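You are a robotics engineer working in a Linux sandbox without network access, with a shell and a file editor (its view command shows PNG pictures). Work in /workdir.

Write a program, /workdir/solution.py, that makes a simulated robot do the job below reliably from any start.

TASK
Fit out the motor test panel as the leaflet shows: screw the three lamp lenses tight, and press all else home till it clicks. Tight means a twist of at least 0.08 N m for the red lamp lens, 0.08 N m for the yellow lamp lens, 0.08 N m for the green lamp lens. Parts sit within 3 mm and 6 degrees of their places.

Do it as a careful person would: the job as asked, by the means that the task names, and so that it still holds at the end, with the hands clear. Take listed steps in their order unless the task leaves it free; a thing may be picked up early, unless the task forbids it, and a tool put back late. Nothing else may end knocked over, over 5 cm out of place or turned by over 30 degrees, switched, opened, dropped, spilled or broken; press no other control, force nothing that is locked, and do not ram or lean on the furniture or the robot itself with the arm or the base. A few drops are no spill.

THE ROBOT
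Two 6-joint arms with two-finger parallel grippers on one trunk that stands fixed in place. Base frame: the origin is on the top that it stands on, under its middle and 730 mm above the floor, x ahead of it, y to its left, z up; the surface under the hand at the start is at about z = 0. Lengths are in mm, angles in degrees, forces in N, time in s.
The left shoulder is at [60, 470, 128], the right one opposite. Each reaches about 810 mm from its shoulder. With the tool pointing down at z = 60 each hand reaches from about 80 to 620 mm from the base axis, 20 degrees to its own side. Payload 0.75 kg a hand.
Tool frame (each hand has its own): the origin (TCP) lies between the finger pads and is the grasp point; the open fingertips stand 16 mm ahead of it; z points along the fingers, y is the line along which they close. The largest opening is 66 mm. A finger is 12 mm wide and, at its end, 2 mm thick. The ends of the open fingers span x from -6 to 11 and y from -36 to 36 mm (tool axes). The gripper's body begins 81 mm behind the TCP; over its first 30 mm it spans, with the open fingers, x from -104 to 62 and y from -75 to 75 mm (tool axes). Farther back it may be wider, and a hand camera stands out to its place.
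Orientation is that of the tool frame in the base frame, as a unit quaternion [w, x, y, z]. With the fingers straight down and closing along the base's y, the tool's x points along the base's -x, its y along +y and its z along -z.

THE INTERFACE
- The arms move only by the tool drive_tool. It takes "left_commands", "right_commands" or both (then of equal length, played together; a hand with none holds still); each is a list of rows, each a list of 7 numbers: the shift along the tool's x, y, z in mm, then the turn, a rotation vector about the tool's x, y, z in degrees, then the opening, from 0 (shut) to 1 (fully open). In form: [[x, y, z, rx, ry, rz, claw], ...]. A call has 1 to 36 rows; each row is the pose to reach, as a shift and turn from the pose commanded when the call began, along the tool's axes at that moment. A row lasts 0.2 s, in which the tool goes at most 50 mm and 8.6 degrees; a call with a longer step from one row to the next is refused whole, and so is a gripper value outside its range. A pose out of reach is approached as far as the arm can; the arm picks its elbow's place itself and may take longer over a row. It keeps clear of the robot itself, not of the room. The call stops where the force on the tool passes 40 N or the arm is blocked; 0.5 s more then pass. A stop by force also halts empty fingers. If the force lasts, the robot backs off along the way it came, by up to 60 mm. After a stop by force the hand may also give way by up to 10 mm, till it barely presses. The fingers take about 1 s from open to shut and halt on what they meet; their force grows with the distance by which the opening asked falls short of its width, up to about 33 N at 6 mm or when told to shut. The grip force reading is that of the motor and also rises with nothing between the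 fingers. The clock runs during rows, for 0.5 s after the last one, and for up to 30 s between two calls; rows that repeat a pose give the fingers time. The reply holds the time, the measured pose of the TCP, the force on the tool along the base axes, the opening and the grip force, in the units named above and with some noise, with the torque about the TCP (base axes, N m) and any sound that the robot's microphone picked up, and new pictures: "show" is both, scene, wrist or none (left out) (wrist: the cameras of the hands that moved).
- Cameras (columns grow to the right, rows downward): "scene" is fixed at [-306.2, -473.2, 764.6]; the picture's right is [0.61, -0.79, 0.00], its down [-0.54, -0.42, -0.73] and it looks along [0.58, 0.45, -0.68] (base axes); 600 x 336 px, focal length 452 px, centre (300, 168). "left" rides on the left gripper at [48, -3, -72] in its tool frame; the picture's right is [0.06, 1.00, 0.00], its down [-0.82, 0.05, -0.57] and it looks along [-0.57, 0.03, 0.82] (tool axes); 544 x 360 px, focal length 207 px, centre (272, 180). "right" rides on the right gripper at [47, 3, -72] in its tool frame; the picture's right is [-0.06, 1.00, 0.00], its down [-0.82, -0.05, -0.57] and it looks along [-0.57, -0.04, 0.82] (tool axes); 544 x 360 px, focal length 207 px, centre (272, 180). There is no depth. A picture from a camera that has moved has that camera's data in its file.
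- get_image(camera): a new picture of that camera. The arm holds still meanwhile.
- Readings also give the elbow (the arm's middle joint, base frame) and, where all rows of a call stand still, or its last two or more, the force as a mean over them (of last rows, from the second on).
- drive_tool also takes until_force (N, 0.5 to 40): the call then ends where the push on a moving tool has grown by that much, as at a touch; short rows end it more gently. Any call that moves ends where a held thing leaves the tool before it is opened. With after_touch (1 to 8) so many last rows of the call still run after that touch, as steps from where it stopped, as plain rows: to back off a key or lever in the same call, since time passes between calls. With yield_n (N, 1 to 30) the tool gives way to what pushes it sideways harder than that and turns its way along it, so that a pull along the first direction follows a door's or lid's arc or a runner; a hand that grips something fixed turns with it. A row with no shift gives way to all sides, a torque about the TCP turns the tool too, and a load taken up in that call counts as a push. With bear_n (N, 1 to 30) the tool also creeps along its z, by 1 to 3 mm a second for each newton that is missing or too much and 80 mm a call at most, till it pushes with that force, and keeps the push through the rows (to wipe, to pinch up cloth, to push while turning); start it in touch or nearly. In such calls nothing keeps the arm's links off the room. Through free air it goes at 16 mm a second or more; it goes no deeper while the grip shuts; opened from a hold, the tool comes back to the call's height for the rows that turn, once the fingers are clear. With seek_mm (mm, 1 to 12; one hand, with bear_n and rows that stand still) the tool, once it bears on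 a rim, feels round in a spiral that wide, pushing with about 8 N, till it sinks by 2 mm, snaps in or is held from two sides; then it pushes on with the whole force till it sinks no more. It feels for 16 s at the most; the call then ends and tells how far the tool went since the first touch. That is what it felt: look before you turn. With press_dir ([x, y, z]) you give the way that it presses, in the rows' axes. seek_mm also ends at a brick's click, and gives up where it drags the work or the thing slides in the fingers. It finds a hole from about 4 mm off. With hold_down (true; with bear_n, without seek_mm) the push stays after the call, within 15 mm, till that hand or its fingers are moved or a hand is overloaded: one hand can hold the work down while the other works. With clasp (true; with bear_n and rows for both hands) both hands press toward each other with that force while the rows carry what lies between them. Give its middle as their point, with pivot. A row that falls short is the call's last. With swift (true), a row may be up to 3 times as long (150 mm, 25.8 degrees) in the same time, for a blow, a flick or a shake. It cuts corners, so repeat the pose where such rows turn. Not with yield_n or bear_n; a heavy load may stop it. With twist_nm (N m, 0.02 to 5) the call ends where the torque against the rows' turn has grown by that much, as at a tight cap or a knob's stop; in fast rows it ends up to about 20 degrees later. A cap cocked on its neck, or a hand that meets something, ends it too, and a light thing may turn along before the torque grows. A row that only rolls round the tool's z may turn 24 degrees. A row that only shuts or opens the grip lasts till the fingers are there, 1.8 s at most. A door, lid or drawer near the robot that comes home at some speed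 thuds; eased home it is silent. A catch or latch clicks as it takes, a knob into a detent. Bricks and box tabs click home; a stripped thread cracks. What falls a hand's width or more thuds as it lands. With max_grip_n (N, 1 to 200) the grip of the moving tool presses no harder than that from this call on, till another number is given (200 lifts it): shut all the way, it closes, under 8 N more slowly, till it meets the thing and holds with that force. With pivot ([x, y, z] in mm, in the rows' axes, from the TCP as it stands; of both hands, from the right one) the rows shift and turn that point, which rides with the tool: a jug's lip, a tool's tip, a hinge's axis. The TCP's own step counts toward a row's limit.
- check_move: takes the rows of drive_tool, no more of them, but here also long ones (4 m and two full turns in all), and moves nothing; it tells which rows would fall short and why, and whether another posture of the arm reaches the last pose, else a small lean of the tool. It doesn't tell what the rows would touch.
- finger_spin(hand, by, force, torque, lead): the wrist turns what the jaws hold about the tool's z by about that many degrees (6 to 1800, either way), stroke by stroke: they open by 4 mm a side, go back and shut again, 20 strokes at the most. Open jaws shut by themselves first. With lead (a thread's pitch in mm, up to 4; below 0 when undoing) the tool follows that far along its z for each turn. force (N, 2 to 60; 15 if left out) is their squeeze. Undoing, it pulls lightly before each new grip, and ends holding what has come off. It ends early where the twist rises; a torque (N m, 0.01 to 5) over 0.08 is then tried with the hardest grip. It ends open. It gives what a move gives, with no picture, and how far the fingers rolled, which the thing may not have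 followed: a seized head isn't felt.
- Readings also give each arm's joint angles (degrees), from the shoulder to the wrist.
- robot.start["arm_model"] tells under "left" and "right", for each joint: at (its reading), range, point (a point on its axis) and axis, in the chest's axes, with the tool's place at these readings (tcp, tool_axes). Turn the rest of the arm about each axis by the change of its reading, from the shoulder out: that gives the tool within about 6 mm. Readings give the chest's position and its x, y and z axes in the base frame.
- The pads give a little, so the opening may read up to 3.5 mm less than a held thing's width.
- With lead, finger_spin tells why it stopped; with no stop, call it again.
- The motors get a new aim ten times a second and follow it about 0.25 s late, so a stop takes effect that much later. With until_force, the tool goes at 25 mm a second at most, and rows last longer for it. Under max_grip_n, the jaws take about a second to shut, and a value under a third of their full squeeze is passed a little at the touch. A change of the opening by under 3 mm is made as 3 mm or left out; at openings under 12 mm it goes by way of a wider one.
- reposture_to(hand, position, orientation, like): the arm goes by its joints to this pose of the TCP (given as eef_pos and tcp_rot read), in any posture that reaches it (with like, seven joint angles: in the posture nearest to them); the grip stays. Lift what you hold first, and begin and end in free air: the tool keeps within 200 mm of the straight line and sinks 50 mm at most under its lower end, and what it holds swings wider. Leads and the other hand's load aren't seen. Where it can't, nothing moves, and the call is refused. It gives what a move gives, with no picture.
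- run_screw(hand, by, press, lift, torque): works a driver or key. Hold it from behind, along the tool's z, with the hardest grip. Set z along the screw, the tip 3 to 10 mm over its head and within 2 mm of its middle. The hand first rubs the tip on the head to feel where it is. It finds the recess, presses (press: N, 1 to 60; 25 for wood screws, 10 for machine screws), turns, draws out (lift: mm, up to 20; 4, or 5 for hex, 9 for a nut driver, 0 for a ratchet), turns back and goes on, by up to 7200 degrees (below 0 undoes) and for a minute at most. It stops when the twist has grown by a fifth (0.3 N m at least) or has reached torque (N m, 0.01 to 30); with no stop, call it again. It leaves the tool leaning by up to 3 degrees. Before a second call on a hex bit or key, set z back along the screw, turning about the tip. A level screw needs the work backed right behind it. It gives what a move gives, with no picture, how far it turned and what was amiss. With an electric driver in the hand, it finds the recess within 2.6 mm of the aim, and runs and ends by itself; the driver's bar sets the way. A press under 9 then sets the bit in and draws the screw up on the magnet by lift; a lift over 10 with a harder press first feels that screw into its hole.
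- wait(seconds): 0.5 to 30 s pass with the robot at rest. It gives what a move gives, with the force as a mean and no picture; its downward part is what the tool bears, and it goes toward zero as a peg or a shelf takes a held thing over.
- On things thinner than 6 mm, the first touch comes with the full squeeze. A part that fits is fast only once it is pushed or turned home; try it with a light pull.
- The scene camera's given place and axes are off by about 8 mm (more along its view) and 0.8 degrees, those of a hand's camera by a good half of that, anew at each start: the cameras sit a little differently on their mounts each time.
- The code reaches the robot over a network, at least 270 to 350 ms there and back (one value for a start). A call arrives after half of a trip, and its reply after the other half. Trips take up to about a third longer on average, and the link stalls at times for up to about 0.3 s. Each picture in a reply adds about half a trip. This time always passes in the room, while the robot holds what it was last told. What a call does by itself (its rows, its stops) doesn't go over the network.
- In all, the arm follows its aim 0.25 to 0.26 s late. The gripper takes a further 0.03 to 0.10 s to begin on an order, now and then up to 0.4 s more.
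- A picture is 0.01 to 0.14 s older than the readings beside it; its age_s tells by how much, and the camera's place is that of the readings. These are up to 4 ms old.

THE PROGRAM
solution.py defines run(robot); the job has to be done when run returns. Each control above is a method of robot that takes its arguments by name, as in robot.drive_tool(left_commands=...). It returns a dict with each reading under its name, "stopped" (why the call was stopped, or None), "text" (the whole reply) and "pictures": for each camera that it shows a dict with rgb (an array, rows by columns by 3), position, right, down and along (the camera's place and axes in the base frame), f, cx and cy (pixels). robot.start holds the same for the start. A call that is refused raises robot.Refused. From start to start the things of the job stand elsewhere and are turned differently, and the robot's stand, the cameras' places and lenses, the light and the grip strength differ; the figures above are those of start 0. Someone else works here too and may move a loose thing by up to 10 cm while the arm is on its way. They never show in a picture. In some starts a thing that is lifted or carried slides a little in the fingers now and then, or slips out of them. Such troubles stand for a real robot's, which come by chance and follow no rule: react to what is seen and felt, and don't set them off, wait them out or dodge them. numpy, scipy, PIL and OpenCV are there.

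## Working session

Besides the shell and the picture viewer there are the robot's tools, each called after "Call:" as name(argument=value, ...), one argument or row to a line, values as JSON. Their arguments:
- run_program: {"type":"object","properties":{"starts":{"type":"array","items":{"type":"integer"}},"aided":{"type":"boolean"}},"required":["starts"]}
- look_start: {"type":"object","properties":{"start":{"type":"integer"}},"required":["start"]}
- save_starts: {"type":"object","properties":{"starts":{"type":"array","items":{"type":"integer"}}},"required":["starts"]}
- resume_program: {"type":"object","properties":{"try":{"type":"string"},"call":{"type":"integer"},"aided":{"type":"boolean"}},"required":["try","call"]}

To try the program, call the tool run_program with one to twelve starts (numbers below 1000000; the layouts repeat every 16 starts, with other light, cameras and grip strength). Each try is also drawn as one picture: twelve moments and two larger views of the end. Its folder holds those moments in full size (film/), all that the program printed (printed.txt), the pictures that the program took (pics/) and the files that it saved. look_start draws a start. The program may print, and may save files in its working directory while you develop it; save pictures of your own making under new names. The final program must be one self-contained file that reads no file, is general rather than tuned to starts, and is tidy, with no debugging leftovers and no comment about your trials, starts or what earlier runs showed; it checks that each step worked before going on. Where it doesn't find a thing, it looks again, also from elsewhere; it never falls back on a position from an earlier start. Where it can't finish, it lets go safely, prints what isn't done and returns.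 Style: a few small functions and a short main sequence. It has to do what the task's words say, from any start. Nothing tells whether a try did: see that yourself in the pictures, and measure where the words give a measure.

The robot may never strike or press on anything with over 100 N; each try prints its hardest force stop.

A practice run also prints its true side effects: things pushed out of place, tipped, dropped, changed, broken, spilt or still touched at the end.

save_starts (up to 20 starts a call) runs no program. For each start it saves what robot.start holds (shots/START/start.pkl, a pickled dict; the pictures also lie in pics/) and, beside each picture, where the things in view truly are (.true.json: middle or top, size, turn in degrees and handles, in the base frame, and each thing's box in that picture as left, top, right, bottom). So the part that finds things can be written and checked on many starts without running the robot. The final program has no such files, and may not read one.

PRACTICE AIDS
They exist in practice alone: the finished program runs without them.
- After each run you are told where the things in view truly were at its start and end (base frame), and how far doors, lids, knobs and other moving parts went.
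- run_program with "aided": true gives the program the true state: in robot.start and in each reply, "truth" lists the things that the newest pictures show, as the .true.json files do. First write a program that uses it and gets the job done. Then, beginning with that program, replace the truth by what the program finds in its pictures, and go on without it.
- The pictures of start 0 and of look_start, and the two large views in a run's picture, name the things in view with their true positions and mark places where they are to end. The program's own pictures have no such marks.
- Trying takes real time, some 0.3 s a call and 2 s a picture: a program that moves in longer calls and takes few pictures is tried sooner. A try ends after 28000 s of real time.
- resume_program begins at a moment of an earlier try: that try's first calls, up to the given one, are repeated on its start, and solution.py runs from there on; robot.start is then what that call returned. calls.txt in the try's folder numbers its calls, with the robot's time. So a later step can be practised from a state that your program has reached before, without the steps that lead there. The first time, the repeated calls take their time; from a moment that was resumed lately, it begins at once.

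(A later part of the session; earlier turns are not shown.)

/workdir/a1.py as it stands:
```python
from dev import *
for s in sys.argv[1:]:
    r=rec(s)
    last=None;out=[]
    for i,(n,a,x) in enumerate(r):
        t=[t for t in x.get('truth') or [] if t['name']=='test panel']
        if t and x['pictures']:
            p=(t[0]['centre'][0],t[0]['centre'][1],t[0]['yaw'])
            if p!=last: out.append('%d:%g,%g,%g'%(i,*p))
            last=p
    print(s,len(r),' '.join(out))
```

Call:
run_program(
  starts=[63,62,58,57],
  aided=true,
)

```text
start 63: the program ran to its end; ended at 1115 s after 457 calls; force stops 0; side effects: none; picture: runs/012_start63/film.png
truly, at the start (base frame, mm): cartridge fuse middle [325.0, 304.0, 16.0], turned -170.0 degrees; cartridge fuse middle [197.0, 302.0, 7.0], turned 123.0 degrees; cartridge fuse middle [215.0, 355.0, 13.0], turned -75.0 degrees; fuse cover middle [460.0, 381.0, 29.0], turned -1.0 degrees; black capacitor middle [279.0, 375.0, 27.0], turned -163.0 degrees; white capacitor middle [497.0, 319.0, 15.0], turned 9.0 degrees; link plug middle [359.0, -227.0, 16.0], turned 130.0 degrees; link plug middle [399.0, -332.0, 16.0], turned -96.0 degrees; link plug middle [456.0, -333.0, 9.0], turned -7.0 degrees; orange relay middle [319.0, -315.0, 26.0], turned -100.0 degrees; blue timer middle [240.0, -205.0, 26.0], turned 85.0 degrees; red lamp lens middle [234.0, -370.0, 22.0], turned -70.0 degrees; yellow lamp lens middle [154.0, -266.0, 13.0], turned -110.0 degrees; green lamp lens middle [303.0, -226.0, 22.0], turned 141.0 degrees; relay board middle [335.0, -295.0, 10.0], turned -90.0 degrees; test panel middle [330.0, 0.0, 26.0], turned -90.0 degrees
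truly, at the end (base frame, mm): cartridge fuse middle [330.0, 110.0, 48.0], turned -90.0 degrees; cartridge fuse middle [330.0, 38.0, 48.0], turned 80.0 degrees; cartridge fuse middle [330.0, 74.0, 48.0], turned -90.0 degrees; fuse cover middle [460.0, 381.0, 29.0], turned -1.0 degrees; black capacitor middle [279.0, 375.0, 27.0], turned -163.0 degrees; white capacitor middle [402.0, 45.0, 58.0], turned -43.0 degrees; link plug middle [330.0, -105.0, 49.0], turned -90.0 degrees; link plug middle [330.0, -35.0, 49.0], turned -90.0 degrees; link plug middle [330.0, -70.0, 49.0], turned -90.0 degrees; orange relay middle [402.0, -35.0, 61.0], turned -90.0 degrees; blue timer middle [240.0, -205.0, 26.0], turned 85.0 degrees; red lamp lens middle [258.0, 75.0, 50.0], turned 151.0 degrees; yellow lamp lens middle [154.0, -266.0, 13.0], turned -110.0 degrees; green lamp lens middle [303.0, -226.0, 22.0], turned 141.0 degrees; fuse board middle [335.0, 303.0, 12.0], turned -90.0 degrees; relay board middle [335.0, -295.0, 10.0], turned -90.0 degrees
the fuse does not click home; trying again
the red lamp lens is not where it was; trying again
All parts are home and the lenses are tight.

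start 62: the program ran to its end; ended at 1188 s after 447 calls; force stops 0; side effects: none; picture: runs/012_start62/film.png
truly, at the start (base frame, mm): cartridge fuse middle [297.0, 287.0, 16.0], turned -167.0 degrees; cartridge fuse middle [253.0, 489.0, 16.0], turned -155.0 degrees; cartridge fuse middle [243.0, 325.0, 16.0], turned 151.0 degrees; fuse cover middle [442.0, 407.0, 31.0], turned 172.0 degrees; black capacitor middle [390.0, 484.0, 27.0], turned -68.0 degrees; white capacitor middle [333.0, 486.0, 24.0], turned -27.0 degrees; link plug middle [250.0, -253.0, 16.0], turned -83.0 degrees; link plug middle [458.0, -153.0, 9.0], turned 21.0 degrees; orange relay middle [475.0, -297.0, 21.0], turned -31.0 degrees; blue timer middle [465.0, -208.0, 22.0], turned 0.0 degrees; red lamp lens middle [209.0, -78.0, 13.0], turned 1.0 degrees; yellow lamp lens middle [354.0, -150.0, 22.0], turned -149.0 degrees; green lamp lens middle [332.0, -225.0, 22.0], turned -99.0 degrees; relay board middle [335.0, -195.0, 10.0], turned -90.0 degrees; test panel middle [330.0, 100.0, 26.0], turned -90.0 degrees; test panel leaflet middle [627.0, 23.0, 133.0], turned -89.0 degrees
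truly, at the end (base frame, mm): cartridge fuse middle [329.0, 174.0, 48.0], turned -90.0 degrees; cartridge fuse middle [329.0, 138.0, 48.0], turned 90.0 degrees; fuse cover middle [443.0, 407.0, 31.0], turned 172.0 degrees; black capacitor middle [390.0, 482.0, 27.0], turned -73.0 degrees; white capacitor middle [402.0, 145.0, 58.0], turned 130.0 degrees; link plug middle [330.0, 65.0, 49.0], turned -90.0 degrees; link plug middle [330.0, 30.0, 49.0], turned -90.0 degrees; link plug middle [330.0, -5.0, 49.0], turned 90.0 degrees; orange relay middle [402.0, 64.0, 62.0], turned -90.0 degrees; blue timer middle [465.0, -208.0, 22.0], turned 0.0 degrees; red lamp lens middle [258.0, 175.0, 50.0], turned 16.0 degrees; yellow lamp lens middle [354.0, -150.0, 22.0], turned -149.0 degrees; green lamp lens middle [332.0, -225.0, 22.0], turned -99.0 degrees; fuse board middle [347.0, 392.0, 12.0], turned -91.0 degrees; relay board middle [335.0, -195.0, 10.0], turned -90.0 degrees; test panel middle [330.0, 100.0, 26.0], turned -90.0 degrees
the fuse is not where it was; trying again
the fuse could only be put back; trying again
All parts are home and the lenses are tight.

start 58: the program ran to its end; ended at 1095 s after 429 calls; force stops 1, the hardest at 40 N; side effects: none; picture: runs/012_start58/film.png
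truly, at the start (base frame, mm): cartridge fuse middle [253.0, 438.0, 16.0], turned -95.0 degrees; cartridge fuse middle [219.0, 505.0, 16.0], turned -169.0 degrees; cartridge fuse middle [435.0, 574.0, 7.0], turned 32.0 degrees; fuse cover middle [355.0, 511.0, 31.0], turned -65.0 degrees; black capacitor middle [394.0, 363.0, 27.0], turned 158.0 degrees; white capacitor middle [197.0, 645.0, 15.0], turned -46.0 degrees; link plug middle [365.0, -259.0, 16.0], turned -105.0 degrees; link plug middle [324.0, -94.0, 16.0], turned 168.0 degrees; link plug middle [430.0, -135.0, 16.0], turned -61.0 degrees; orange relay middle [250.0, -215.0, 26.0], turned 2.0 degrees; blue timer middle [475.0, -192.0, 17.0], turned -109.0 degrees; red lamp lens middle [403.0, -15.0, 17.0], turned -89.0 degrees; yellow lamp lens middle [517.0, -41.0, 13.0], turned 96.0 degrees; relay board middle [335.0, -145.0, 10.0], turned -90.0 degrees; test panel leaflet middle [586.0, 212.0, 133.0], turned -90.0 degrees; fuse board middle [315.0, 457.0, 12.0], turned -86.0 degrees
truly, at the end (base frame, mm): cartridge fuse middle [330.0, 260.0, 49.0], turned 90.0 degrees; cartridge fuse middle [329.0, 224.0, 48.0], turned 91.0 degrees; cartridge fuse middle [329.0, 188.0, 48.0], turned -90.0 degrees; fuse cover middle [355.0, 512.0, 31.0], turned -65.0 degrees; black capacitor middle [391.0, 363.0, 27.0], turned 176.0 degrees; white capacitor middle [402.0, 195.0, 58.0], turned 72.0 degrees; link plug middle [330.0, 80.0, 49.0], turned -90.0 degrees; link plug middle [330.0, 115.0, 49.0], turned -90.0 degrees; link plug middle [330.0, 45.0, 49.0], turned -90.0 degrees; orange relay middle [402.0, 114.0, 62.0], turned -90.0 degrees; blue timer middle [475.0, -192.0, 17.0], turned -109.0 degrees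; red lamp lens middle [258.0, 225.0, 50.0], turned 145.0 degrees; yellow lamp lens middle [517.0, -41.0, 13.0], turned 96.0 degrees; green lamp lens middle [517.0, -236.0, 13.0], turned -79.0 degrees; fuse board middle [315.0, 457.0, 12.0], turned -86.0 degrees; test panel middle [330.0, 150.0, 26.0], turned -90.0 degrees
the link plug has slid in the fingers; trying again
All parts are home and the lenses are tight.

start 57: the program ran to its end; ended at 1336 s after 539 calls; force stops 1, the hardest at 40 N; side effects: none; picture: runs/012_start57/film.png
truly, at the start (base frame, mm): cartridge fuse middle [279.0, 156.0, 16.0], turned 39.0 degrees; cartridge fuse middle [407.0, 222.0, 7.0], turned 178.0 degrees; cartridge fuse middle [179.0, 219.0, 16.0], turned -160.0 degrees; fuse cover middle [341.0, 376.0, 31.0], turned -114.0 degrees; black capacitor middle [171.0, 333.0, 27.0], turned 150.0 degrees; white capacitor middle [319.0, 219.0, 24.0], turned -150.0 degrees; link plug middle [388.0, -211.0, 7.0], turned 95.0 degrees; link plug middle [216.0, -487.0, 12.0], turned -111.0 degrees; link plug middle [341.0, -233.0, 12.0], turned 90.0 degrees; orange relay middle [395.0, -433.0, 26.0], turned 17.0 degrees; blue timer middle [302.0, -499.0, 21.0], turned -68.0 degrees; red lamp lens middle [384.0, -369.0, 22.0], turned -176.0 degrees; yellow lamp lens middle [168.0, -262.0, 17.0], turned -76.0 degrees; green lamp lens middle [330.0, -397.0, 22.0], turned 162.0 degrees; test panel middle [280.0, -50.0, 26.0], turned -90.0 degrees; test panel leaflet middle [556.0, -63.0, 133.0], turned -95.0 degrees
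truly, at the end (base frame, mm): cartridge fuse middle [279.0, 60.0, 48.0], turned 90.0 degrees; cartridge fuse middle [279.0, 24.0, 48.0], turned 90.0 degrees; cartridge fuse middle [279.0, -12.0, 49.0], turned 79.0 degrees; fuse cover middle [341.0, 376.0, 31.0], turned -114.0 degrees; black capacitor middle [167.0, 332.0, 27.0], turned -166.0 degrees; white capacitor middle [352.0, -5.0, 58.0], turned 88.0 degrees; link plug middle [280.0, -120.0, 49.0], turned -90.0 degrees; link plug middle [280.0, -85.0, 49.0], turned -90.0 degrees; link plug middle [280.0, -155.0, 49.0], turned -90.0 degrees; orange relay middle [352.0, -85.0, 61.0], turned -90.0 degrees; blue timer middle [298.0, -505.0, 17.0], turned 55.0 degrees; red lamp lens middle [208.0, 25.0, 50.0], turned -87.0 degrees; yellow lamp lens middle [161.0, -255.0, 17.0], turned -69.0 degrees; green lamp lens middle [315.0, -395.0, 22.0], turned 159.0 degrees; relay board middle [278.0, -354.0, 10.0], turned -93.0 degrees; fuse board middle [276.0, 262.0, 12.0], turned -88.0 degrees
the right hand was stopped: stopped in row 3 (right hand): the held thing left the tool; the commanded pose is now the measured one; trying again
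the fuse is not where it was; trying again
the fuse does not click home; trying again
All parts are home and the lenses are tight.
```

```bash
cd /workdir; for s in 57 58 62 63; do echo == $s; grep -E "from above|PANEL MOVED" runs/012_start$s/notes.txt | awk '{print $1,$5,$6,$7}' | tr '\n' ';'; echo; python3 a1.py 012_start$s; grep -E " drag | locate " runs/012_start$s/notes.txt | grep -A1 " drag " | grep -v "^--" | awk '/drag/{d=$0} /locate/{print d; print $0}' | cut -c1-140; done
```

```text
== 57
48 0.72 470 0.43;119 0.82 437 1.93;119   ;173 0.87 443 2.08;173   ;201 0.93 428 1.02;227 0.93 484 0.51;233 0.94 427 0.70;240 0.89 405 0.19;273 0.88 415 0.51;295 0.92 409 0.25;325 0.85 358 1.31;382 0.82 325 1.27;433 0.86 333 0.83;463 0.77 375 0.72;478 0.90 243 0.26;533 0.90 364 0.66;
012_start57 540 0:280,-50,-90
38 142s drag [14.14 -14.14 0. ] [12.84 -12.9 0.71 -0.15 -0.16 0.06] [-5.3 6.2 -1.3]
41 148s locate white capacitor 0.87 272 [336.72 210.26 24.33] 91.18 [-0.2 4.45 -0.2 ]
71 221s drag [17.32 10. 0. ] [16.65 9.57 1.55 0.1 -0.17 -0.11] [-10.6 -1. -2.9]
74 228s locate orange relay 0.77 310 [415.23 -426.66 23.53] 96.23 [-0.8 -1.87 -3. ]
99 293s drag [20. 0. 0.] [18.13 0.63 0.82 0.03 -0.16 -0.11] [-8.5 -0.7 -2.8]
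102 300s locate orange relay 0.82 333 [424.41 -430.7 16.7 ] 89.99 [-2.53 0.31 -0.37]
108 320s drag [19.32 5.18 0. ] [17.66 4.53 0.66 0.09 -0.04 -0.09] [-8.5 -1.3 -2. ]
111 327s locate orange relay 0.84 354 [441.81 -426.85 16.87] 89.58 [-0.26 -0.68 -0.09]
143 414s drag [14.14 -14.14 0. ] [11.25 -12.24 1.29 -0.1 0.17 -0.03] [-5.9 8. -1.8]
146 420s locate fuse 0.24 232 [284.03 136.88 7.66] 90.41 [-12.32 -6.36 -9.32]
159 450s drag [-17.32 -10. 0. ] [-19.61 -7.53 -0.97 0.2 0.25 -0.15] [-1.9 6.4 -1.6]
162 458s locate fuse 0.71 279 [174.28 213.48 16.3 ] 90.43 [9.22 2.67 -0.36]
263 698s drag [5.18 -19.32 0. ] [4.87 -17.71 1.44 0.06 0.05 -0.16] [-8.9 7.2 -3.1]
266 705s locate fuse 0.72 296 [416.96 205.31 7.71] 89.88 [-1.4 1.44 -0.05]
314 812s drag [-0. -20. 0.] [-1.27 -17.9 1.76 -0.11 0.08 0.05] [-6.2 2.5 -2.8]
317 820s locate link plug 0.92 165 [215.14 -508.59 6.34] 89.71 [-0.76 0.21 -0.67]
352 908s drag [20. 0. 0.] [20.44 0.2 1.82 -0.21 -0.03 -0.03] [-5.5 -4.2 -0.4]
355 918s locate link plug 0.88 169 [410.3 -212.32 6.57] 92.63 [-4.02 -1.3 -1.56]
409 1049s drag [-19.32 5.18 0. ] [-15.58 6.61 -1.48 -0.12 -0.22 -0.41] [10.2 8.1 1.6]
412 1056s locate link plug 0.77 160 [338.73 -227.38 12.66] 92.58 [13. -3.88 0.7 ]
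453 1159s drag [5.18 -19.32 0. ] [5.32 -16.53 -2.28 0.09 -0.06 -0.24] [-3.5 0.4 0.3]
456 1165s locate red lamp lens 0.92 71 [381.94 -386.13 21.33] 3.97 [0.74 0.39 -1.29]
== 58
50 0.71 452 0.79;82 0.64 520 1.96;82   ;115 0.95 400 1.14;143 0.95 404 0.36;172 0.93 428 0.91;204 0.83 481 1.38;242 0.81 448 1.08;263 0.93 370 0.25;300 0.79 427 0.61;344 0.84 309 0.58;356 0.89 329 0.71;423 0.85 344 0.71;
012_start58 430 2:330,150,-90
40 143s drag [-14.14 14.14 0. ] [-15.16 12.52 -2.55 -0.11 0.02 -0.05] [-4.4 -6.1 -0.6]
43 150s locate white capacitor 0.79 271 [189.32 647.64 14.58] 90.75 [9.52 -10.71 -0.57]
71 226s drag [5.18 -19.32 0. ] [5.07 -16.43 -0.43 0.16 0.11 0.31] [4.4 8.9 1.3]
74 234s locate orange relay 0.73 249 [255.73 -231.14 26.44] 89.34 [-0.34 -0.1 -0.2 ]
104 319s drag [19.32 -5.18 0. ] [17.89 -4.24 1.64 0.04 -0.06 0.08] [-4.1 -0.8 -0.1]
107 328s locate fuse 0.71 277 [445.19 569.13 7.34] 89.78 [-5.14 -1.34 0.59]
133 390s drag [19.32 5.18 0. ] [17.43 4.92 -2.59 -0.06 0.02 -0.15] [-9.9 -2.6 -0.1]
136 397s locate fuse 0.69 265 [223.33 506.73 15.73] 90.41 [-10.76 -2.97 -0.34]
161 455s drag [-20. 0. 0.] [-16.62 -1.57 -1.29 -0.12 -0.14 -0.47] [7.1 -4. -2.2]
164 465s locate fuse 0.61 225 [234.65 441.77 15.98] 89.85 [0.19 5.16 0.19]
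193 535s drag [-5.18 19.32 0. ] [-5.67 17.28 -0.12 0.01 0.11 -0. ] [-5.7 -7.9 -3.9]
196 541s locate link plug 0.87 173 [321.35 -78.17 16.52] 89.60 [2.25 -2.64 -0.12]
223 617s drag [17.32 10. 0. ] [15.62 9.4 0.14 -0.03 0.21 0.17] [-8.2 -5.6 -2.6]
226 625s locate link plug 0.88 173 [365.85 -257.67 15.82] 88.37 [0.26 0.44 -2.93]
232 637s drag [-0. -20. 0.] [-0.05 -19.4 -1.45 0.01 0.18 0.25] [5.3 4.4 1.6]
235 645s locate link plug 0.91 161 [366.85 -268.05 13.06] 83.27 [1.05 9.02 -2.76]
319 866s drag [-20. 0. 0.] [-19.08 -0.53 -1.66 -0.12 -0.1 -0.04] [-6.8 -10.4 -4.1]
322 873s locate red lamp lens 0.84 119 [372.89 -9.99 14.42] 90.64 [-11.1 3.18 -2.74]
== 62
48 0.74 438 0.67;81 0.82 447 1.01;138 0.85 404 0.84;168 0.90 391 0.32;222 0.84 408 0.35;257 0.83 423 0.91;304 0.85 453 0.85;348 0.86 422 0.43;382 0.63 352 0.36;392 0.81 335 0.79;441 0.75 364 0.57;
012_start62 448 0:330,100,-90
38 140s drag [-10. 17.32 0. ] [-9.59 16.62 -0.65 -0.02 0.22 -0.05] [2.9 -1.2 2.4]
41 146s locate white capacitor 0.81 253 [334.1 499.89 23.51] 90.40 [8.22 -5.76 -0.58]
70 226s drag [19.32 -5.18 0. ] [16.8 -5.3 -4.28 -0.1 0.26 -0.11] [-10.8 -3.8 -1.8]
73 234s locate orange relay 0.80 271 [486.14 -295.69 18.22] 89.82 [-12.8 3.12 -3.54]
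107 323s drag [-10. -17.32 0. ] [-9.58 -16.24 2.46 0.01 -0.49 -0.14] [-5.1 6.1 -1.9]
110 330s locate fuse 0.06 280 [235.44 302.51 12.98] 95.75 [-1.86 -9.18 -2.98]
127 380s drag [-5.18 -19.32 0. ] [-3.43 -16.78 0.4 0.43 -0.09 -0.09] [4.9 4.9 4. ]
130 388s locate fuse 0.74 278 [257.56 476.65 16.03] 90.00 [5.37 2.26 -0.04]
158 455s drag [14.14 -14.14 0. ] [14.1 -12.42 0.17 -0.27 -0.09 -0.02] [-4.8 3.3 -1.9]
161 464s locate fuse 0.68 281 [307.72 275.46 14.74] 106.55 [-7.2 -1.64 -1.56]
246 673s drag [-10. -17.32 0. ] [-8.58 -13.28 -0.06 0.44 -0.38 -0.24] [3.3 6.5 1.2]
249 683s locate link plug 0.83 153 [247.74 -265.12 17.09] 88.14 [-0.52 -1.39 0.93]
279 767s drag [19.32 -5.18 0. ] [17.59 -4.46 -1.91 0. 0.07 0.09] [-12.3 -7.1 -3. ]
282 775s locate link plug 0.80 162 [478.6 -150.97 6.54] 87.77 [-3.02 2.67 -3.14]
323 879s drag [-5.18 19.32 0. ] [-4.81 16.84 0.53 -0.03 -0.03 0.04] [-2. -3.6 -0.9]
326 886s locate link plug 0.92 140 [203.19 -284.56 15.84] 179.16 [-1.08 -1.02 0.46]
370 1017s drag [-10. 17.32 0. ] [-6.34 16.9 -2.53 -0.18 -0.26 0.12] [5.6 -16.1 1.8]
374 1033s locate red lamp lens 0.91 97 [207.48 -59.41 12.95] 2.42 [-0.51 -0.69 -0.54]
== 63
50 0.66 457 1.11;83 0.77 396 0.40;127 0.89 408 0.24;147 0.89 405 0.23;171 0.87 415 0.92;189 0.85 414 1.22;195 0.85 414 1.01;202 0.89 408 0.38;235 0.85 423 0.37;269 0.84 357 0.58;315 0.79 335 0.16;347 0.84 339 1.17;380 0.81 398 0.54;393 0.86 249 0.65;450 0.80 377 0.60;
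012_start63 458 0:330,0,-90
40 140s drag [14.14 -14.14 0. ] [14.54 -13.23 3.96 -0.05 -0.21 0.13] [-4.1 1.1 0.6]
43 147s locate white capacitor 0.80 264 [508.66 314.52 15.83] 89.98 [-1.68 1.93 -0.49]
72 229s drag [-10. 17.32 0. ] [-9.98 16.49 0.53 -0.1 -0.15 -0.08] [-2.5 -2. -0.7]
75 235s locate orange relay 0.86 280 [317.45 -294.24 27.14] 89.48 [1.13 -1.43 0.22]
107 315s drag [-17.32 10. 0. ] [-16.64 9.44 0.15 0.04 -0.04 -0. ] [1.6 -2.8 0.9]
110 321s locate fuse 0.66 261 [213.59 358.86 13.06] 104.41 [0.61 -0.28 -0.3 ]
117 336s drag [-17.32 -10. 0. ] [-17.41 -9.78 -5.79 0.34 0.11 -0.1 ] [2.6 -1.4 -0.4]
120 343s locate fuse 0.70 264 [183.42 311.43 7.4 ] 90.09 [4.2 -4.53 0.29]
223 579s drag [19.32 5.18 0. ] [18.43 4.5 -2.62 0.05 -0.07 -0.06] [-2.2 -0.4 0.6]
226 586s locate fuse 0.72 274 [332.33 311.43 15.66] 89.58 [-10.53 -2.14 -0.24]
258 657s drag [19.32 5.18 0. ] [17.59 5.44 0.83 -0.14 -0.16 0.06] [-8.1 -2.3 -1.4]
261 666s locate link plug 0.84 165 [421.4 -319.98 16.59] 88.31 [-2.18 0.69 -0.35]
290 742s drag [14.14 14.14 0. ] [12.01 12.38 -3.36 -0.11 0.41 -0.22] [-4.4 -1.2 -1. ]
293 751s locate link plug 0.83 165 [473.38 -318.91 6.95] 87.67 [-1.62 -4.5 -3.37]
336 853s drag [-17.32 -10. 0. ] [-14.86 -10.31 -0.62 -0.11 -0.26 -0.03] [2.4 -0.5 -1.3]
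339 860s locate link plug 0.91 146 [348.95 -231.59 16.04] 91.79 [-1.03 1. -0.58]
365 925s drag [17.32 -10. 0. ] [17.19 -11.97 3.2 -0.18 -0.42 0.09] [-3.6 -3.9 3.4]
368 931s locate red lamp lens 0.00 67 [248.58 -388.51 18.7 ] 0.00 [-8.9 -10.5 -3.79]
```

```bash
cd /workdir; for s in 57 58; do grep -B6 -A3 "   > drive_tool stopped" runs/012_start$s/notes.txt | cut -c1-170 | grep -v "   find"; done;  grep -v "   find" runs/012_start57/notes.txt | awk '$1>=196 && $1<=256' | cut -c1-130 | grep -v tinted; grep -v "   find" runs/012_start63/notes.txt | awk '$1>=145 && $1<=215' | cut -c1-130 | grep -v tinted; python3 a7.py 012_start57 012_start63 | awk '/^fuse$/{f=1} /^link/{f=0} f'
```

```text
201 554s from above 0.93 428 1.02 [285.99 -50.09 0.49 0.09 -0.22 0.09] [285.66 -51.03 0. 0. 0. 0. ]
202 556s panel 0.92 417 [0.19 0.81 0.64]
202 556s over seat 0.75 256 [-1.16 0.2 4.03] 7.18
212 580s push 10 [-1.91 1.46 1.76 -0.19 0.06 -0.02] [5.6 -11.9 16.4]
213 581s push 14 [-1.76 1.81 1.71 -0.05 0.1 -0. ] [8.1 -15.7 19. ]
214 583s push 18 [-1.75 1.87 1.67 -0.13 0.17 0.08] [1.9 -2.6 17.9]
215 584s push 22 [-1.77 1.86 1.58 -0.15 0.23 0.1 ] [5.8 -12.2 25.3]
216 590s push 4 [-1.59 1.57 1.82 0.11 0.16 -0.01] [8. -16.1 11.7]
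217 592s push 14 [-1.68 1.68 1.71 0.04 0.12 -0.01] [5.7 -10.8 17.9]
218 594s push 21 [-1.69 1.83 1.7 -0.09 0.19 0.08] [-2.4 6.7 17.5]
219 595s push 27 [-1.69 1.9 1.61 -0.07 0.19 0.16] [2. -3.3 26.8]
220 597s > drive_tool stopped in row 3 (left hand): the force on the tool passed its limit at 40 N (the readings are from after th
227 615s from above 0.93 484 0.51 [285.25 -50.67 -0.01 0.06 0.01 0.08] [285.66 -50.65 0. 0. 0. 0.02]
228 618s panel 0.92 424 [0.18 0.06 0.21]
228 618s over seat 0.73 238 [-0.53 -0.24 3.42] 7.06
228 618s TROUBLE the fuse does not click home
232 627s locate fuse 0.73 241 [284.56 -12.5 51.26] 98.12 [-1.03 0.15 -0.17]
233 629s from above 0.94 427 0.70 [286. -49.93 0.03 0.19 -0.19 0.05] [285.59 -50.65 0. 0. 0. 0.02]
233 629s take 0.09 right [289.5 -12.51 61.16] 8.12 13.50 29.50
234 632s last look 0.74 123 [-0.07 0.02 0.75]
236 636s at grip [0.13 0.4 -0.92 -0.33 0.26 -0.17] [-3.6 -6.6 -1.9]
237 637s shut 12.70 13.50 [0.43 0.14 -0.93 -0.38 0.19 -0.17] [1.2 1.6 0.8]
238 639s in hand 0.43 0.43 107 0.46 106 [0.13 -0.02 0.1 -0.09 0.75 -0.12] [0.26 0.13 -0.32 0.04 1.22 -0.45]
238 639s deliver 0.51 True [289.84 -13.66 57.31] 6.05 29.50
239 642s in hand 0.47 0.50 106 0.52 108 [-0.14 0.02 -0.03 -0.19 1.14 -0.19] [0.18 0.03 -0.52 -0.05 0.33 -0.05]
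240 644s from above 0.89 405 0.19 [285.55 -50.49 -0.1 -0.02 -0.03 -0. ] [285.61 -50.61 0. 0. 0. 0.02]
241 647s panel 0.93 341 [-0.05 0.03 0.13]
247 658s above [-0.12 -0.13 11.15 -0.31 0.19 -0.07] [2.1 4.7 0.3]
249 662s feel 0 [0.29 -0.01 5.87 -0.23 -0.01 0.32] [3.6 5.7 9. ]
250 663s push 10 [-0.12 0.03 4.36 -0.11 0.05 0.27] [5.1 8.4 11.9]
251 665s > drive_tool heard: snap
251 665s push 14 [-0.5 -0.18 1.13 -0.29 0.21 0.27] [1.7 3.7 12.6]
254 671s HOME fuse
145 404s in hand 0.63 0.63 96 0.65 93 [-0.17 0.11 0. 0.01 1.05 -0.1 ] [-0.57 0.22 0.74 0.14 0.58 -0.15]
145 404s deliver 0.22 True [339.61 80.57 58.6 ] 19.80 29.50
146 407s in hand 0.51 0.41 99 0.43 94 [-0.02 -0.13 0.04 -0. 0.38 0.21] [-0.38 -0.13 0.49 0.07 2.53 0.14]
147 410s from above 0.89 405 0.23 [333.44 5.38 -0.1 -0. -0.19 0.69] [333.15 5.3 0. 0. 0. 0.73]
148 412s panel 0.81 454 [-0.45 -0.02 0.06]
152 419s above [0.18 0.33 11.18 0.2 0.09 0.13] [-3.8 5.1 -3.3]
154 423s feel 0 [0.52 -0.16 6.96 -0.23 -0.05 -0.15] [7. -6.5 12.8]
155 428s feel 1.50 [0.43 -0.18 6.81 0.14 0.21 -0.32] [5.7 -4.8 12.8]
156 433s feel 3 [0.4 0.13 6.01 0.02 0.18 -0.14] [8.5 -5. 13.3]
157 435s push 10 [0.41 -0.03 5.3 -0.16 0. -0.18] [6.7 -7. 16.3]
158 436s push 14 [0.29 0.17 4.59 -0.21 -0.03 -0.22] [2.2 -2.1 19.2]
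159 438s push 18 [0.21 0.24 4.44 -0.31 -0.17 -0.13] [2.4 -0.4 22.2]
160 440s push 22 [0.22 0.11 4.36 -0.46 -0.36 -0.06] [7.2 -6.1 29.5]
161 445s push 4 [0.18 0.02 4.43 -0.03 0.01 -0.3 ] [8. -6.3 12.8]
162 447s push 14 [0.1 0.15 4.36 -0.31 -0.18 -0.17] [1.1 -1.7 18.4]
163 448s push 21 [0.16 0.18 4.25 -0.49 -0.37 -0.14] [-2.9 4.3 22.9]
164 450s push 27 [0.19 0.13 4.13 -0.51 -0.4 -0.13] [-1. 2.1 30.7]
165 452s push 32 [0.21 -0.3 0.99 -0.66 -0.67 0.06] [4.6 -4.2 32.2]
171 466s from above 0.87 415 0.92 [332.22 4.99 0.3 0.02 0.21 0.68] [333.14 5.29 0. 0. 0. 0.72]
172 468s panel 0.86 311 [-0.79 -0.08 0.45]
172 468s over seat 0.53 268 [0.07 0.22 5.63] 5.65
176 480s push 10 [0.14 -0.84 0.85 -0.26 -0.17 -0.01] [1.9 -5. 12.7]
177 481s push 14 [0.13 -0.77 0.76 -0.24 -0.17 -0.15] [2.8 -5.5 16.3]
178 483s push 18 [0.1 -0.61 0.65 -0.24 -0.16 -0.22] [5.1 -8.5 21.9]
179 484s push 22 [0.17 -0.67 0.56 -0.22 -0.27 -0.29] [7.3 -11.5 26.4]
180 490s push 4 [0.16 -0.71 0.78 0.1 -0.18 -0.08] [4.3 -7.9 13.2]
181 492s push 14 [0.05 -0.52 0.67 0.02 -0.24 -0.08] [4.8 -7.7 19. ]
182 493s push 21 [-0.02 -0.36 0.39 -0.19 -0.37 -0.08] [6.4 -10.5 27.5]
183 495s push 27 [-0.33 -0.2 0.52 -0.2 -0.37 -0.28] [0.6 -1.8 24.6]
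184 496s push 32 [-0.31 -0.16 0.35 -0.17 -0.35 -0.39] [5.8 -10.8 33.3]
189 507s from above 0.85 414 1.22 [333.48 4.21 0.66 -0.19 0.15 0.58] [333.2 5.24 0. 0. 0. 0.72]
190 510s panel 0.83 452 [-0.06 -0.23 -0.1 ]
190 510s over seat 0.59 248 [0.34 0.02 4.82] 2.34
190 510s TROUBLE the fuse does not click home
194 518s locate fuse 0.59 216 [332.58 79.08 50.96] 83.67 [0.34 -0.12 -1.86]
195 521s from above 0.85 414 1.01 [333.11 4.29 0.54 -0.17 0.18 0.58] [333.16 5.21 0. 0. 0. 0.72]
195 521s take 0.08 left [334.9 79.1 61.78] 6.33 13.50 29.50
196 526s last look 0.61 122 [-0.06 0.06 0.95]
198 530s at grip [0.46 -0.73 -1.14 0.15 0.02 0.33] [3.9 -4.7 -0.8]
199 532s shut 12.90 13.50 [0.47 0.23 -1.14 0.42 0.04 0.12] [2. -1.8 0.3]
200 534s in hand 0.36 0.36 105 0.40 108 [-0.16 0.06 -0.12 0.18 -0.32 0.04] [1.77 -0.29 -3.26 -0.44 2.42 0.38]
200 534s deliver 0.41 True [336.09 79.01 56.61] 2.54 29.50
201 536s in hand 0.33 0.33 99 0.38 127 [-0.09 0.16 0.09 0.36 2.14 -0.35] [4.23 -0.66 -5.28 -0.55 -17.81 2.26]
202 538s from above 0.89 408 0.38 [333.18 5.54 -0.24 0.06 -0.09 0.69] [333.12 5.16 0. 0. 0. 0.72]
203 540s panel 0.95 320 [0.07 0.46 0.05]
207 547s above [0.34 -0.28 13.11 -0.28 -0.22 -0.05] [5.7 -8.3 1.5]
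209 551s feel 0 [-0.67 0.17 5.87 -0.13 0.01 0.31] [-1.1 0.7 6.8]
210 553s push 10 [-0.46 0.33 4.63 -0.03 0.07 0.33] [0.4 -1.8 10.9]
211 554s > drive_tool heard: snap
211 554s push 14 [-0.61 0.33 0.44 -0.01 0.09 0.32] [-1.6 1.5 9.2]
214 560s HOME fuse
fuse
57  180 l lean  1.70 err [ 0.2 -0.2 -0.2] tool-frame [0.2 0.2 0.2] inhand [ 0.1 -0.  -0.6] pan [-0.2  0.7  0.1] yaw 118.0 tilt 89
57  247 r lean  6.05 err [ 0.1  0.1 -1.2] tool-frame [-0.1  0.1  1.2] inhand [-0.   0.1  1.9] pan [-0.   0.   0.1] yaw 76.0 tilt 84
57  278 l lean  5.29 err [-0.3  0.  -0.8] tool-frame [0.4 0.1 0.8] inhand [-0.1 -0.   0.6] pan [0.3 0.1 0.3] yaw 90.0 tilt 5
57  297 l lean 20.09 err [ 0.4 -0.2 -0.5] tool-frame [-0.2 -0.2  0.6] inhand [0.3 0.1 0.1] pan [-0.2 -0.2  0.1] yaw 90.0 tilt 44
63  132 l lean  5.13 err [ 1.2 -0.4 -1.6] tool-frame [-1.2 -0.6  1.5] inhand [-0.3  0.   2.7] pan [0.  0.1 0. ] yaw 72.0 tilt 95
63  152 l lean 19.80 err [ 0.8 -0.3 -2.2] tool-frame [-1.5 -0.   1.8] inhand [-0.2  0.   1.4] pan [-0.4 -0.   0.1] yaw -90.0 tilt 7
63  207 l lean  2.54 err [ 0.7 -0.7 -1.1] tool-frame [-0.7 -0.7  1.1] inhand [-0.2 -0.   1.8] pan [0.1 0.5 0. ] yaw -91.0 tilt 1
63  242 l lean  4.85 err [-0.4 -0.7  0.7] tool-frame [ 0.5 -0.6 -0.7] inhand [0.1 0.1 1.1] pan [ 0.   0.7 -0.5] yaw -89.0 tilt 85
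```

```bash
cd /workdir; for s in 57 58; do grep -v "   find" runs/012_start$s/notes.txt | grep -B7 -A5 "> drive_tool stopped" | cut -c1-170 ; done; grep -v "   find" runs/012_start62/notes.txt | awk '$1>=158 && $1<=225' | cut -c1-130 | grep -v tinted
```

```text
71 221s drag [17.32 10. 0. ] [16.65 9.57 1.55 0.1 -0.17 -0.11] [-10.6 -1. -2.9]
74 228s locate orange relay 0.77 310 [415.23 -426.66 23.53] 96.23 [-0.8 -1.87 -3. ]
74 228s tinted orange relay 0.77 0.81
74 228s take 4.84 right [419.16 -418.37 24.47] 16.66 34 50.00
75 235s last look 0.70 145 [0.64 -0.21 0.25]
82 248s at grip [3.81 0.44 14.54 0.22 -1.61 0.04] [-5.1 -0.9 16.9]
83 249s shut 36.10 34 [6.48 2.14 19.07 0.68 -2.49 0.61] [1.2 0.7 24.4]
84 251s > drive_tool stopped in row 3 (right hand): the held thing left the tool; the commanded pose is now the measured one
84 251s TROUBLE the right hand was stopped: stopped in row 3 (right hand): the held thing left the tool; the commanded pose is now the measured one
91 267s find orange relay 0.85 227 [409.3 -431.17 16.09] 89.60
91 267s tinted orange relay 0.85 0.75
91 267s seek orange relay [416.53 -428.16 20. ] loose
93 274s locate orange relay 0.79 320 [408.81 -431.65 16.85] 90.06 [-0.5 -0.48 -0.22]
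--
213 581s push 14 [-1.76 1.81 1.71 -0.05 0.1 -0. ] [8.1 -15.7 19. ]
214 583s push 18 [-1.75 1.87 1.67 -0.13 0.17 0.08] [1.9 -2.6 17.9]
215 584s push 22 [-1.77 1.86 1.58 -0.15 0.23 0.1 ] [5.8 -12.2 25.3]
216 590s push 4 [-1.59 1.57 1.82 0.11 0.16 -0.01] [8. -16.1 11.7]
217 592s push 14 [-1.68 1.68 1.71 0.04 0.12 -0.01] [5.7 -10.8 17.9]
218 594s push 21 [-1.69 1.83 1.7 -0.09 0.19 0.08] [-2.4 6.7 17.5]
219 595s push 27 [-1.69 1.9 1.61 -0.07 0.19 0.16] [2. -3.3 26.8]
220 597s > drive_tool stopped in row 3 (left hand): the force on the tool passed its limit at 40 N (the readings are from after the stop); the commanded pose is now the m
227 615s from above 0.93 484 0.51 [285.25 -50.67 -0.01 0.06 0.01 0.08] [285.66 -50.65 0. 0. 0. 0.02]
228 618s panel 0.92 424 [0.18 0.06 0.21]
228 618s over seat 0.73 238 [-0.53 -0.24 3.42] 7.06
228 618s TROUBLE the fuse does not click home
232 627s locate fuse 0.73 241 [284.56 -12.5 51.26] 98.12 [-1.03 0.15 -0.17]
248 684s push 14 [-0.37 -1. 1.72 -0.04 -0.01 -0.06] [0.1 5.7 10.5]
249 686s push 18 [-0.56 -2.03 1.12 -0.19 0.41 -0.02] [4.1 10.3 14.3]
250 687s push 22 [-0.33 -2.44 0.62 -0.09 0.59 -0.06] [13.4 21.3 21.5]
251 693s push 4 [-0.18 -2.22 1.05 -0.06 0.25 -0.21] [-4.3 -5.8 4.4]
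252 695s push 14 [-0.52 -2.26 0.74 -0.06 0.3 -0.16] [10.3 13.3 14.3]
253 696s push 21 [-0.57 -2.43 0.53 -0.05 0.24 -0.06] [7.1 14.7 19. ]
254 698s push 27 [-0.59 -2.91 0.31 -0.11 0.57 -0.22] [10. 18. 24.3]
255 700s > drive_tool stopped in row 3 (right hand): the force on the tool passed its limit at 40 N (the readings are from after the stop); the commanded pose is now the 
263 719s from above 0.93 370 0.25 [329.02 151.18 0.23 -0.14 -0.03 0.14] [329.06 151.19 0. 0. 0. 0.21]
264 721s panel 0.90 324 [0.2 -0.21 0.21]
264 721s over seat 0.96 113 [-0.03 0.02 1.79] 1.21
268 732s push 10 [0.65 0.02 0.5 -0.43 -0.05 0.06] [5.5 -8.5 16.2]
269 733s push 14 [0.14 0.63 0.39 -0.23 0. 0.01] [1.4 -1.1 13.7]
158 455s drag [14.14 -14.14 0. ] [14.1 -12.42 0.17 -0.27 -0.09 -0.02] [-4.8 3.3 -1.9]
161 464s locate fuse 0.68 281 [307.72 275.46 14.74] 106.55 [-7.2 -1.64 -1.56]
161 464s take 0.28 left [310.15 268.69 26.69] 16.55 13.50 29.50
162 471s last look 0.76 137 [0.15 0.26 0.16]
164 475s at grip [-0.36 0.55 -0.97 0.27 0.2 0.14] [-1.7 1.1 -1.2]
165 476s shut 12.60 13.50 [0.19 0.57 -0.77 0.23 0.2 0.13] [-1.8 -0.1 0.4]
166 479s in hand 0.65 0.65 90 0.66 91 [-0.65 -0.05 -0.03 -0.34 4.07 -0.65] [0.7 -0.18 -1.42 -0.29 -0.88 0. ]
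166 479s deliver 0.03 True [337.19 177.2 60.46] 3.73 29.50
167 482s in hand 0.51 0.41 89 0.45 115 [-0.23 -0.11 0. -0.4 1.86 -0.05] [2.26 -0.3 -3.46 0.23 -1.32 0.46]
168 485s from above 0.90 391 0.32 [335.24 102.98 0.16 0.05 -0.28 0.32] [334.83 103.01 0. 0. 0. 0.25]
169 488s panel 0.94 296 [0.08 0.11 -0.06]
172 493s above [0.15 0.16 11.7 0.08 0.12 0.06] [-2.8 1.4 -3.9]
174 497s feel 0 [0.3 -0.08 6.62 -0.17 -0.23 -0.12] [-1.4 2.6 4.5]
175 502s feel 1.50 [-0.93 0.05 3.68 0.23 0.42 0.2 ] [4.1 -6. 7. ]
176 504s push 10 [-1.23 0.09 2.07 0.04 0.29 0.27] [5.7 -7.3 14. ]
177 506s push 14 [-1.2 0.17 1.57 0.02 0.18 0.45] [4.9 -5.9 15.6]
178 507s > drive_tool heard: snap
178 507s push 18 [-1.16 0.25 0.13 -0.17 0.11 0.32] [7.3 -8.9 19. ]
181 513s HOME fuse
183 519s locate fuse 0.60 224 [115.47 357.51 7.17] 89.54 [-0.4 0.32 0.41]
183 519s take 5.74 left [106.45 335.89 15.07] 40.46 13.50 29.50
184 526s last look 0.73 105 [0.28 -0.34 0.46]
186 530s at grip [0.4 -0.82 -0.59 0.25 -0.18 0.18] [-0.3 0.1 -0.7]
187 532s shut 12.90 13.50 [0.49 -0.8 -0.58 0.29 -0.14 0.08] [-0.9 -0.6 0.1]
188 534s in hand 0.57 0.57 113 0.61 126 [0.13 -0.15 0.09 0.24 0.7 -0.38] [1.45 -0.05 -2.81 0.38 -1.63 -0.58]
188 534s deliver 100 False [106.6 334.84 14.7 ] 40.08 21.50
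189 537s in hand 0.57 0.57 115 0.61 124 [-0.06 -0.07 -0.02 -0.16 0.24 0.05] [1.38 -0. -3.11 -0.04 -2.36 -0.03]
193 545s put down [0.75 0.09 -0.2 0.37 -0.35 0.25] [1.1 -0.2 1.8]
195 548s TROUBLE the fuse could only be put back
199 557s locate fuse 0.67 231 [116.44 357.43 8.04] 89.67 [-0.01 0.09 0.41]
199 557s take 6.12 left [111.4 337.88 19.02] 25.09 13.50 20.50
200 562s last look 0.61 105 [-0.11 -0.38 -0.04]
203 568s at grip [0.54 0.05 0.35 -0.03 -0.11 -0.01] [-0.9 6.1 1.3]
204 570s shut 12.60 13.50 [0.49 -0.3 0.45 -0.03 -0.16 0.01] [-0.2 4.7 -0.3]
205 572s in hand 0.47 0.47 122 0.47 122 [0.76 -0.16 0.16 -0.17 -2.21 0.97] [0.76 -0.17 0.07 -0.19 -2.03 0.96]
205 572s deliver 3.81 False [171.04 264.76 18.52] 23.41 29.50
207 581s in hand 0.58 0.71 118 0.73 111 [0.94 0.1 0.07 0.09 -5.88 0.28] [1.31 0.07 -0.42 0.03 -6.85 0.32]
211 589s put down [0.61 -0.5 0.88 -0.05 0.07 0.28] [-1.2 0.8 -2.8]
215 600s locate fuse 0.72 285 [167.85 242.79 7.25] 88.92 [5.17 -2.65 -0.35]
215 600s take 0.27 left [169.46 245.65 19.32] 1.08 13.50 29.50
216 603s last look 0.75 152 [-0.06 -0.81 1.58]
218 607s at grip [-0.64 0.32 -0.69 0.02 0.17 0.12] [-2.2 4.4 -1. ]
219 609s shut 12.60 13.50 [-0.34 0.04 -0.41 -0.03 0.07 0.02] [-1.2 3.6 0.2]
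220 611s in hand 0.61 0.61 89 0.60 110 [0.32 -0.13 0.22 0.01 0.78 0.42] [0.82 -0.28 -0.83 -0.13 1.93 0.47]
220 611s deliver 0.06 True [337.68 213.91 59.09] 4.59 29.50
221 615s in hand 0.51 0.41 88 0.46 92 [0.08 -0.09 0. -0.07 -0.46 0.13] [0.46 -0.32 -0.16 -0.16 -3.08 0.92]
222 618s from above 0.84 408 0.35 [335.34 102.71 -0.1 -0.22 -0.28 0.27] [334.83 103. 0. 0. 0. 0.25]
223 620s panel 0.95 194 [-0.12 -0.03 -0.25]
```

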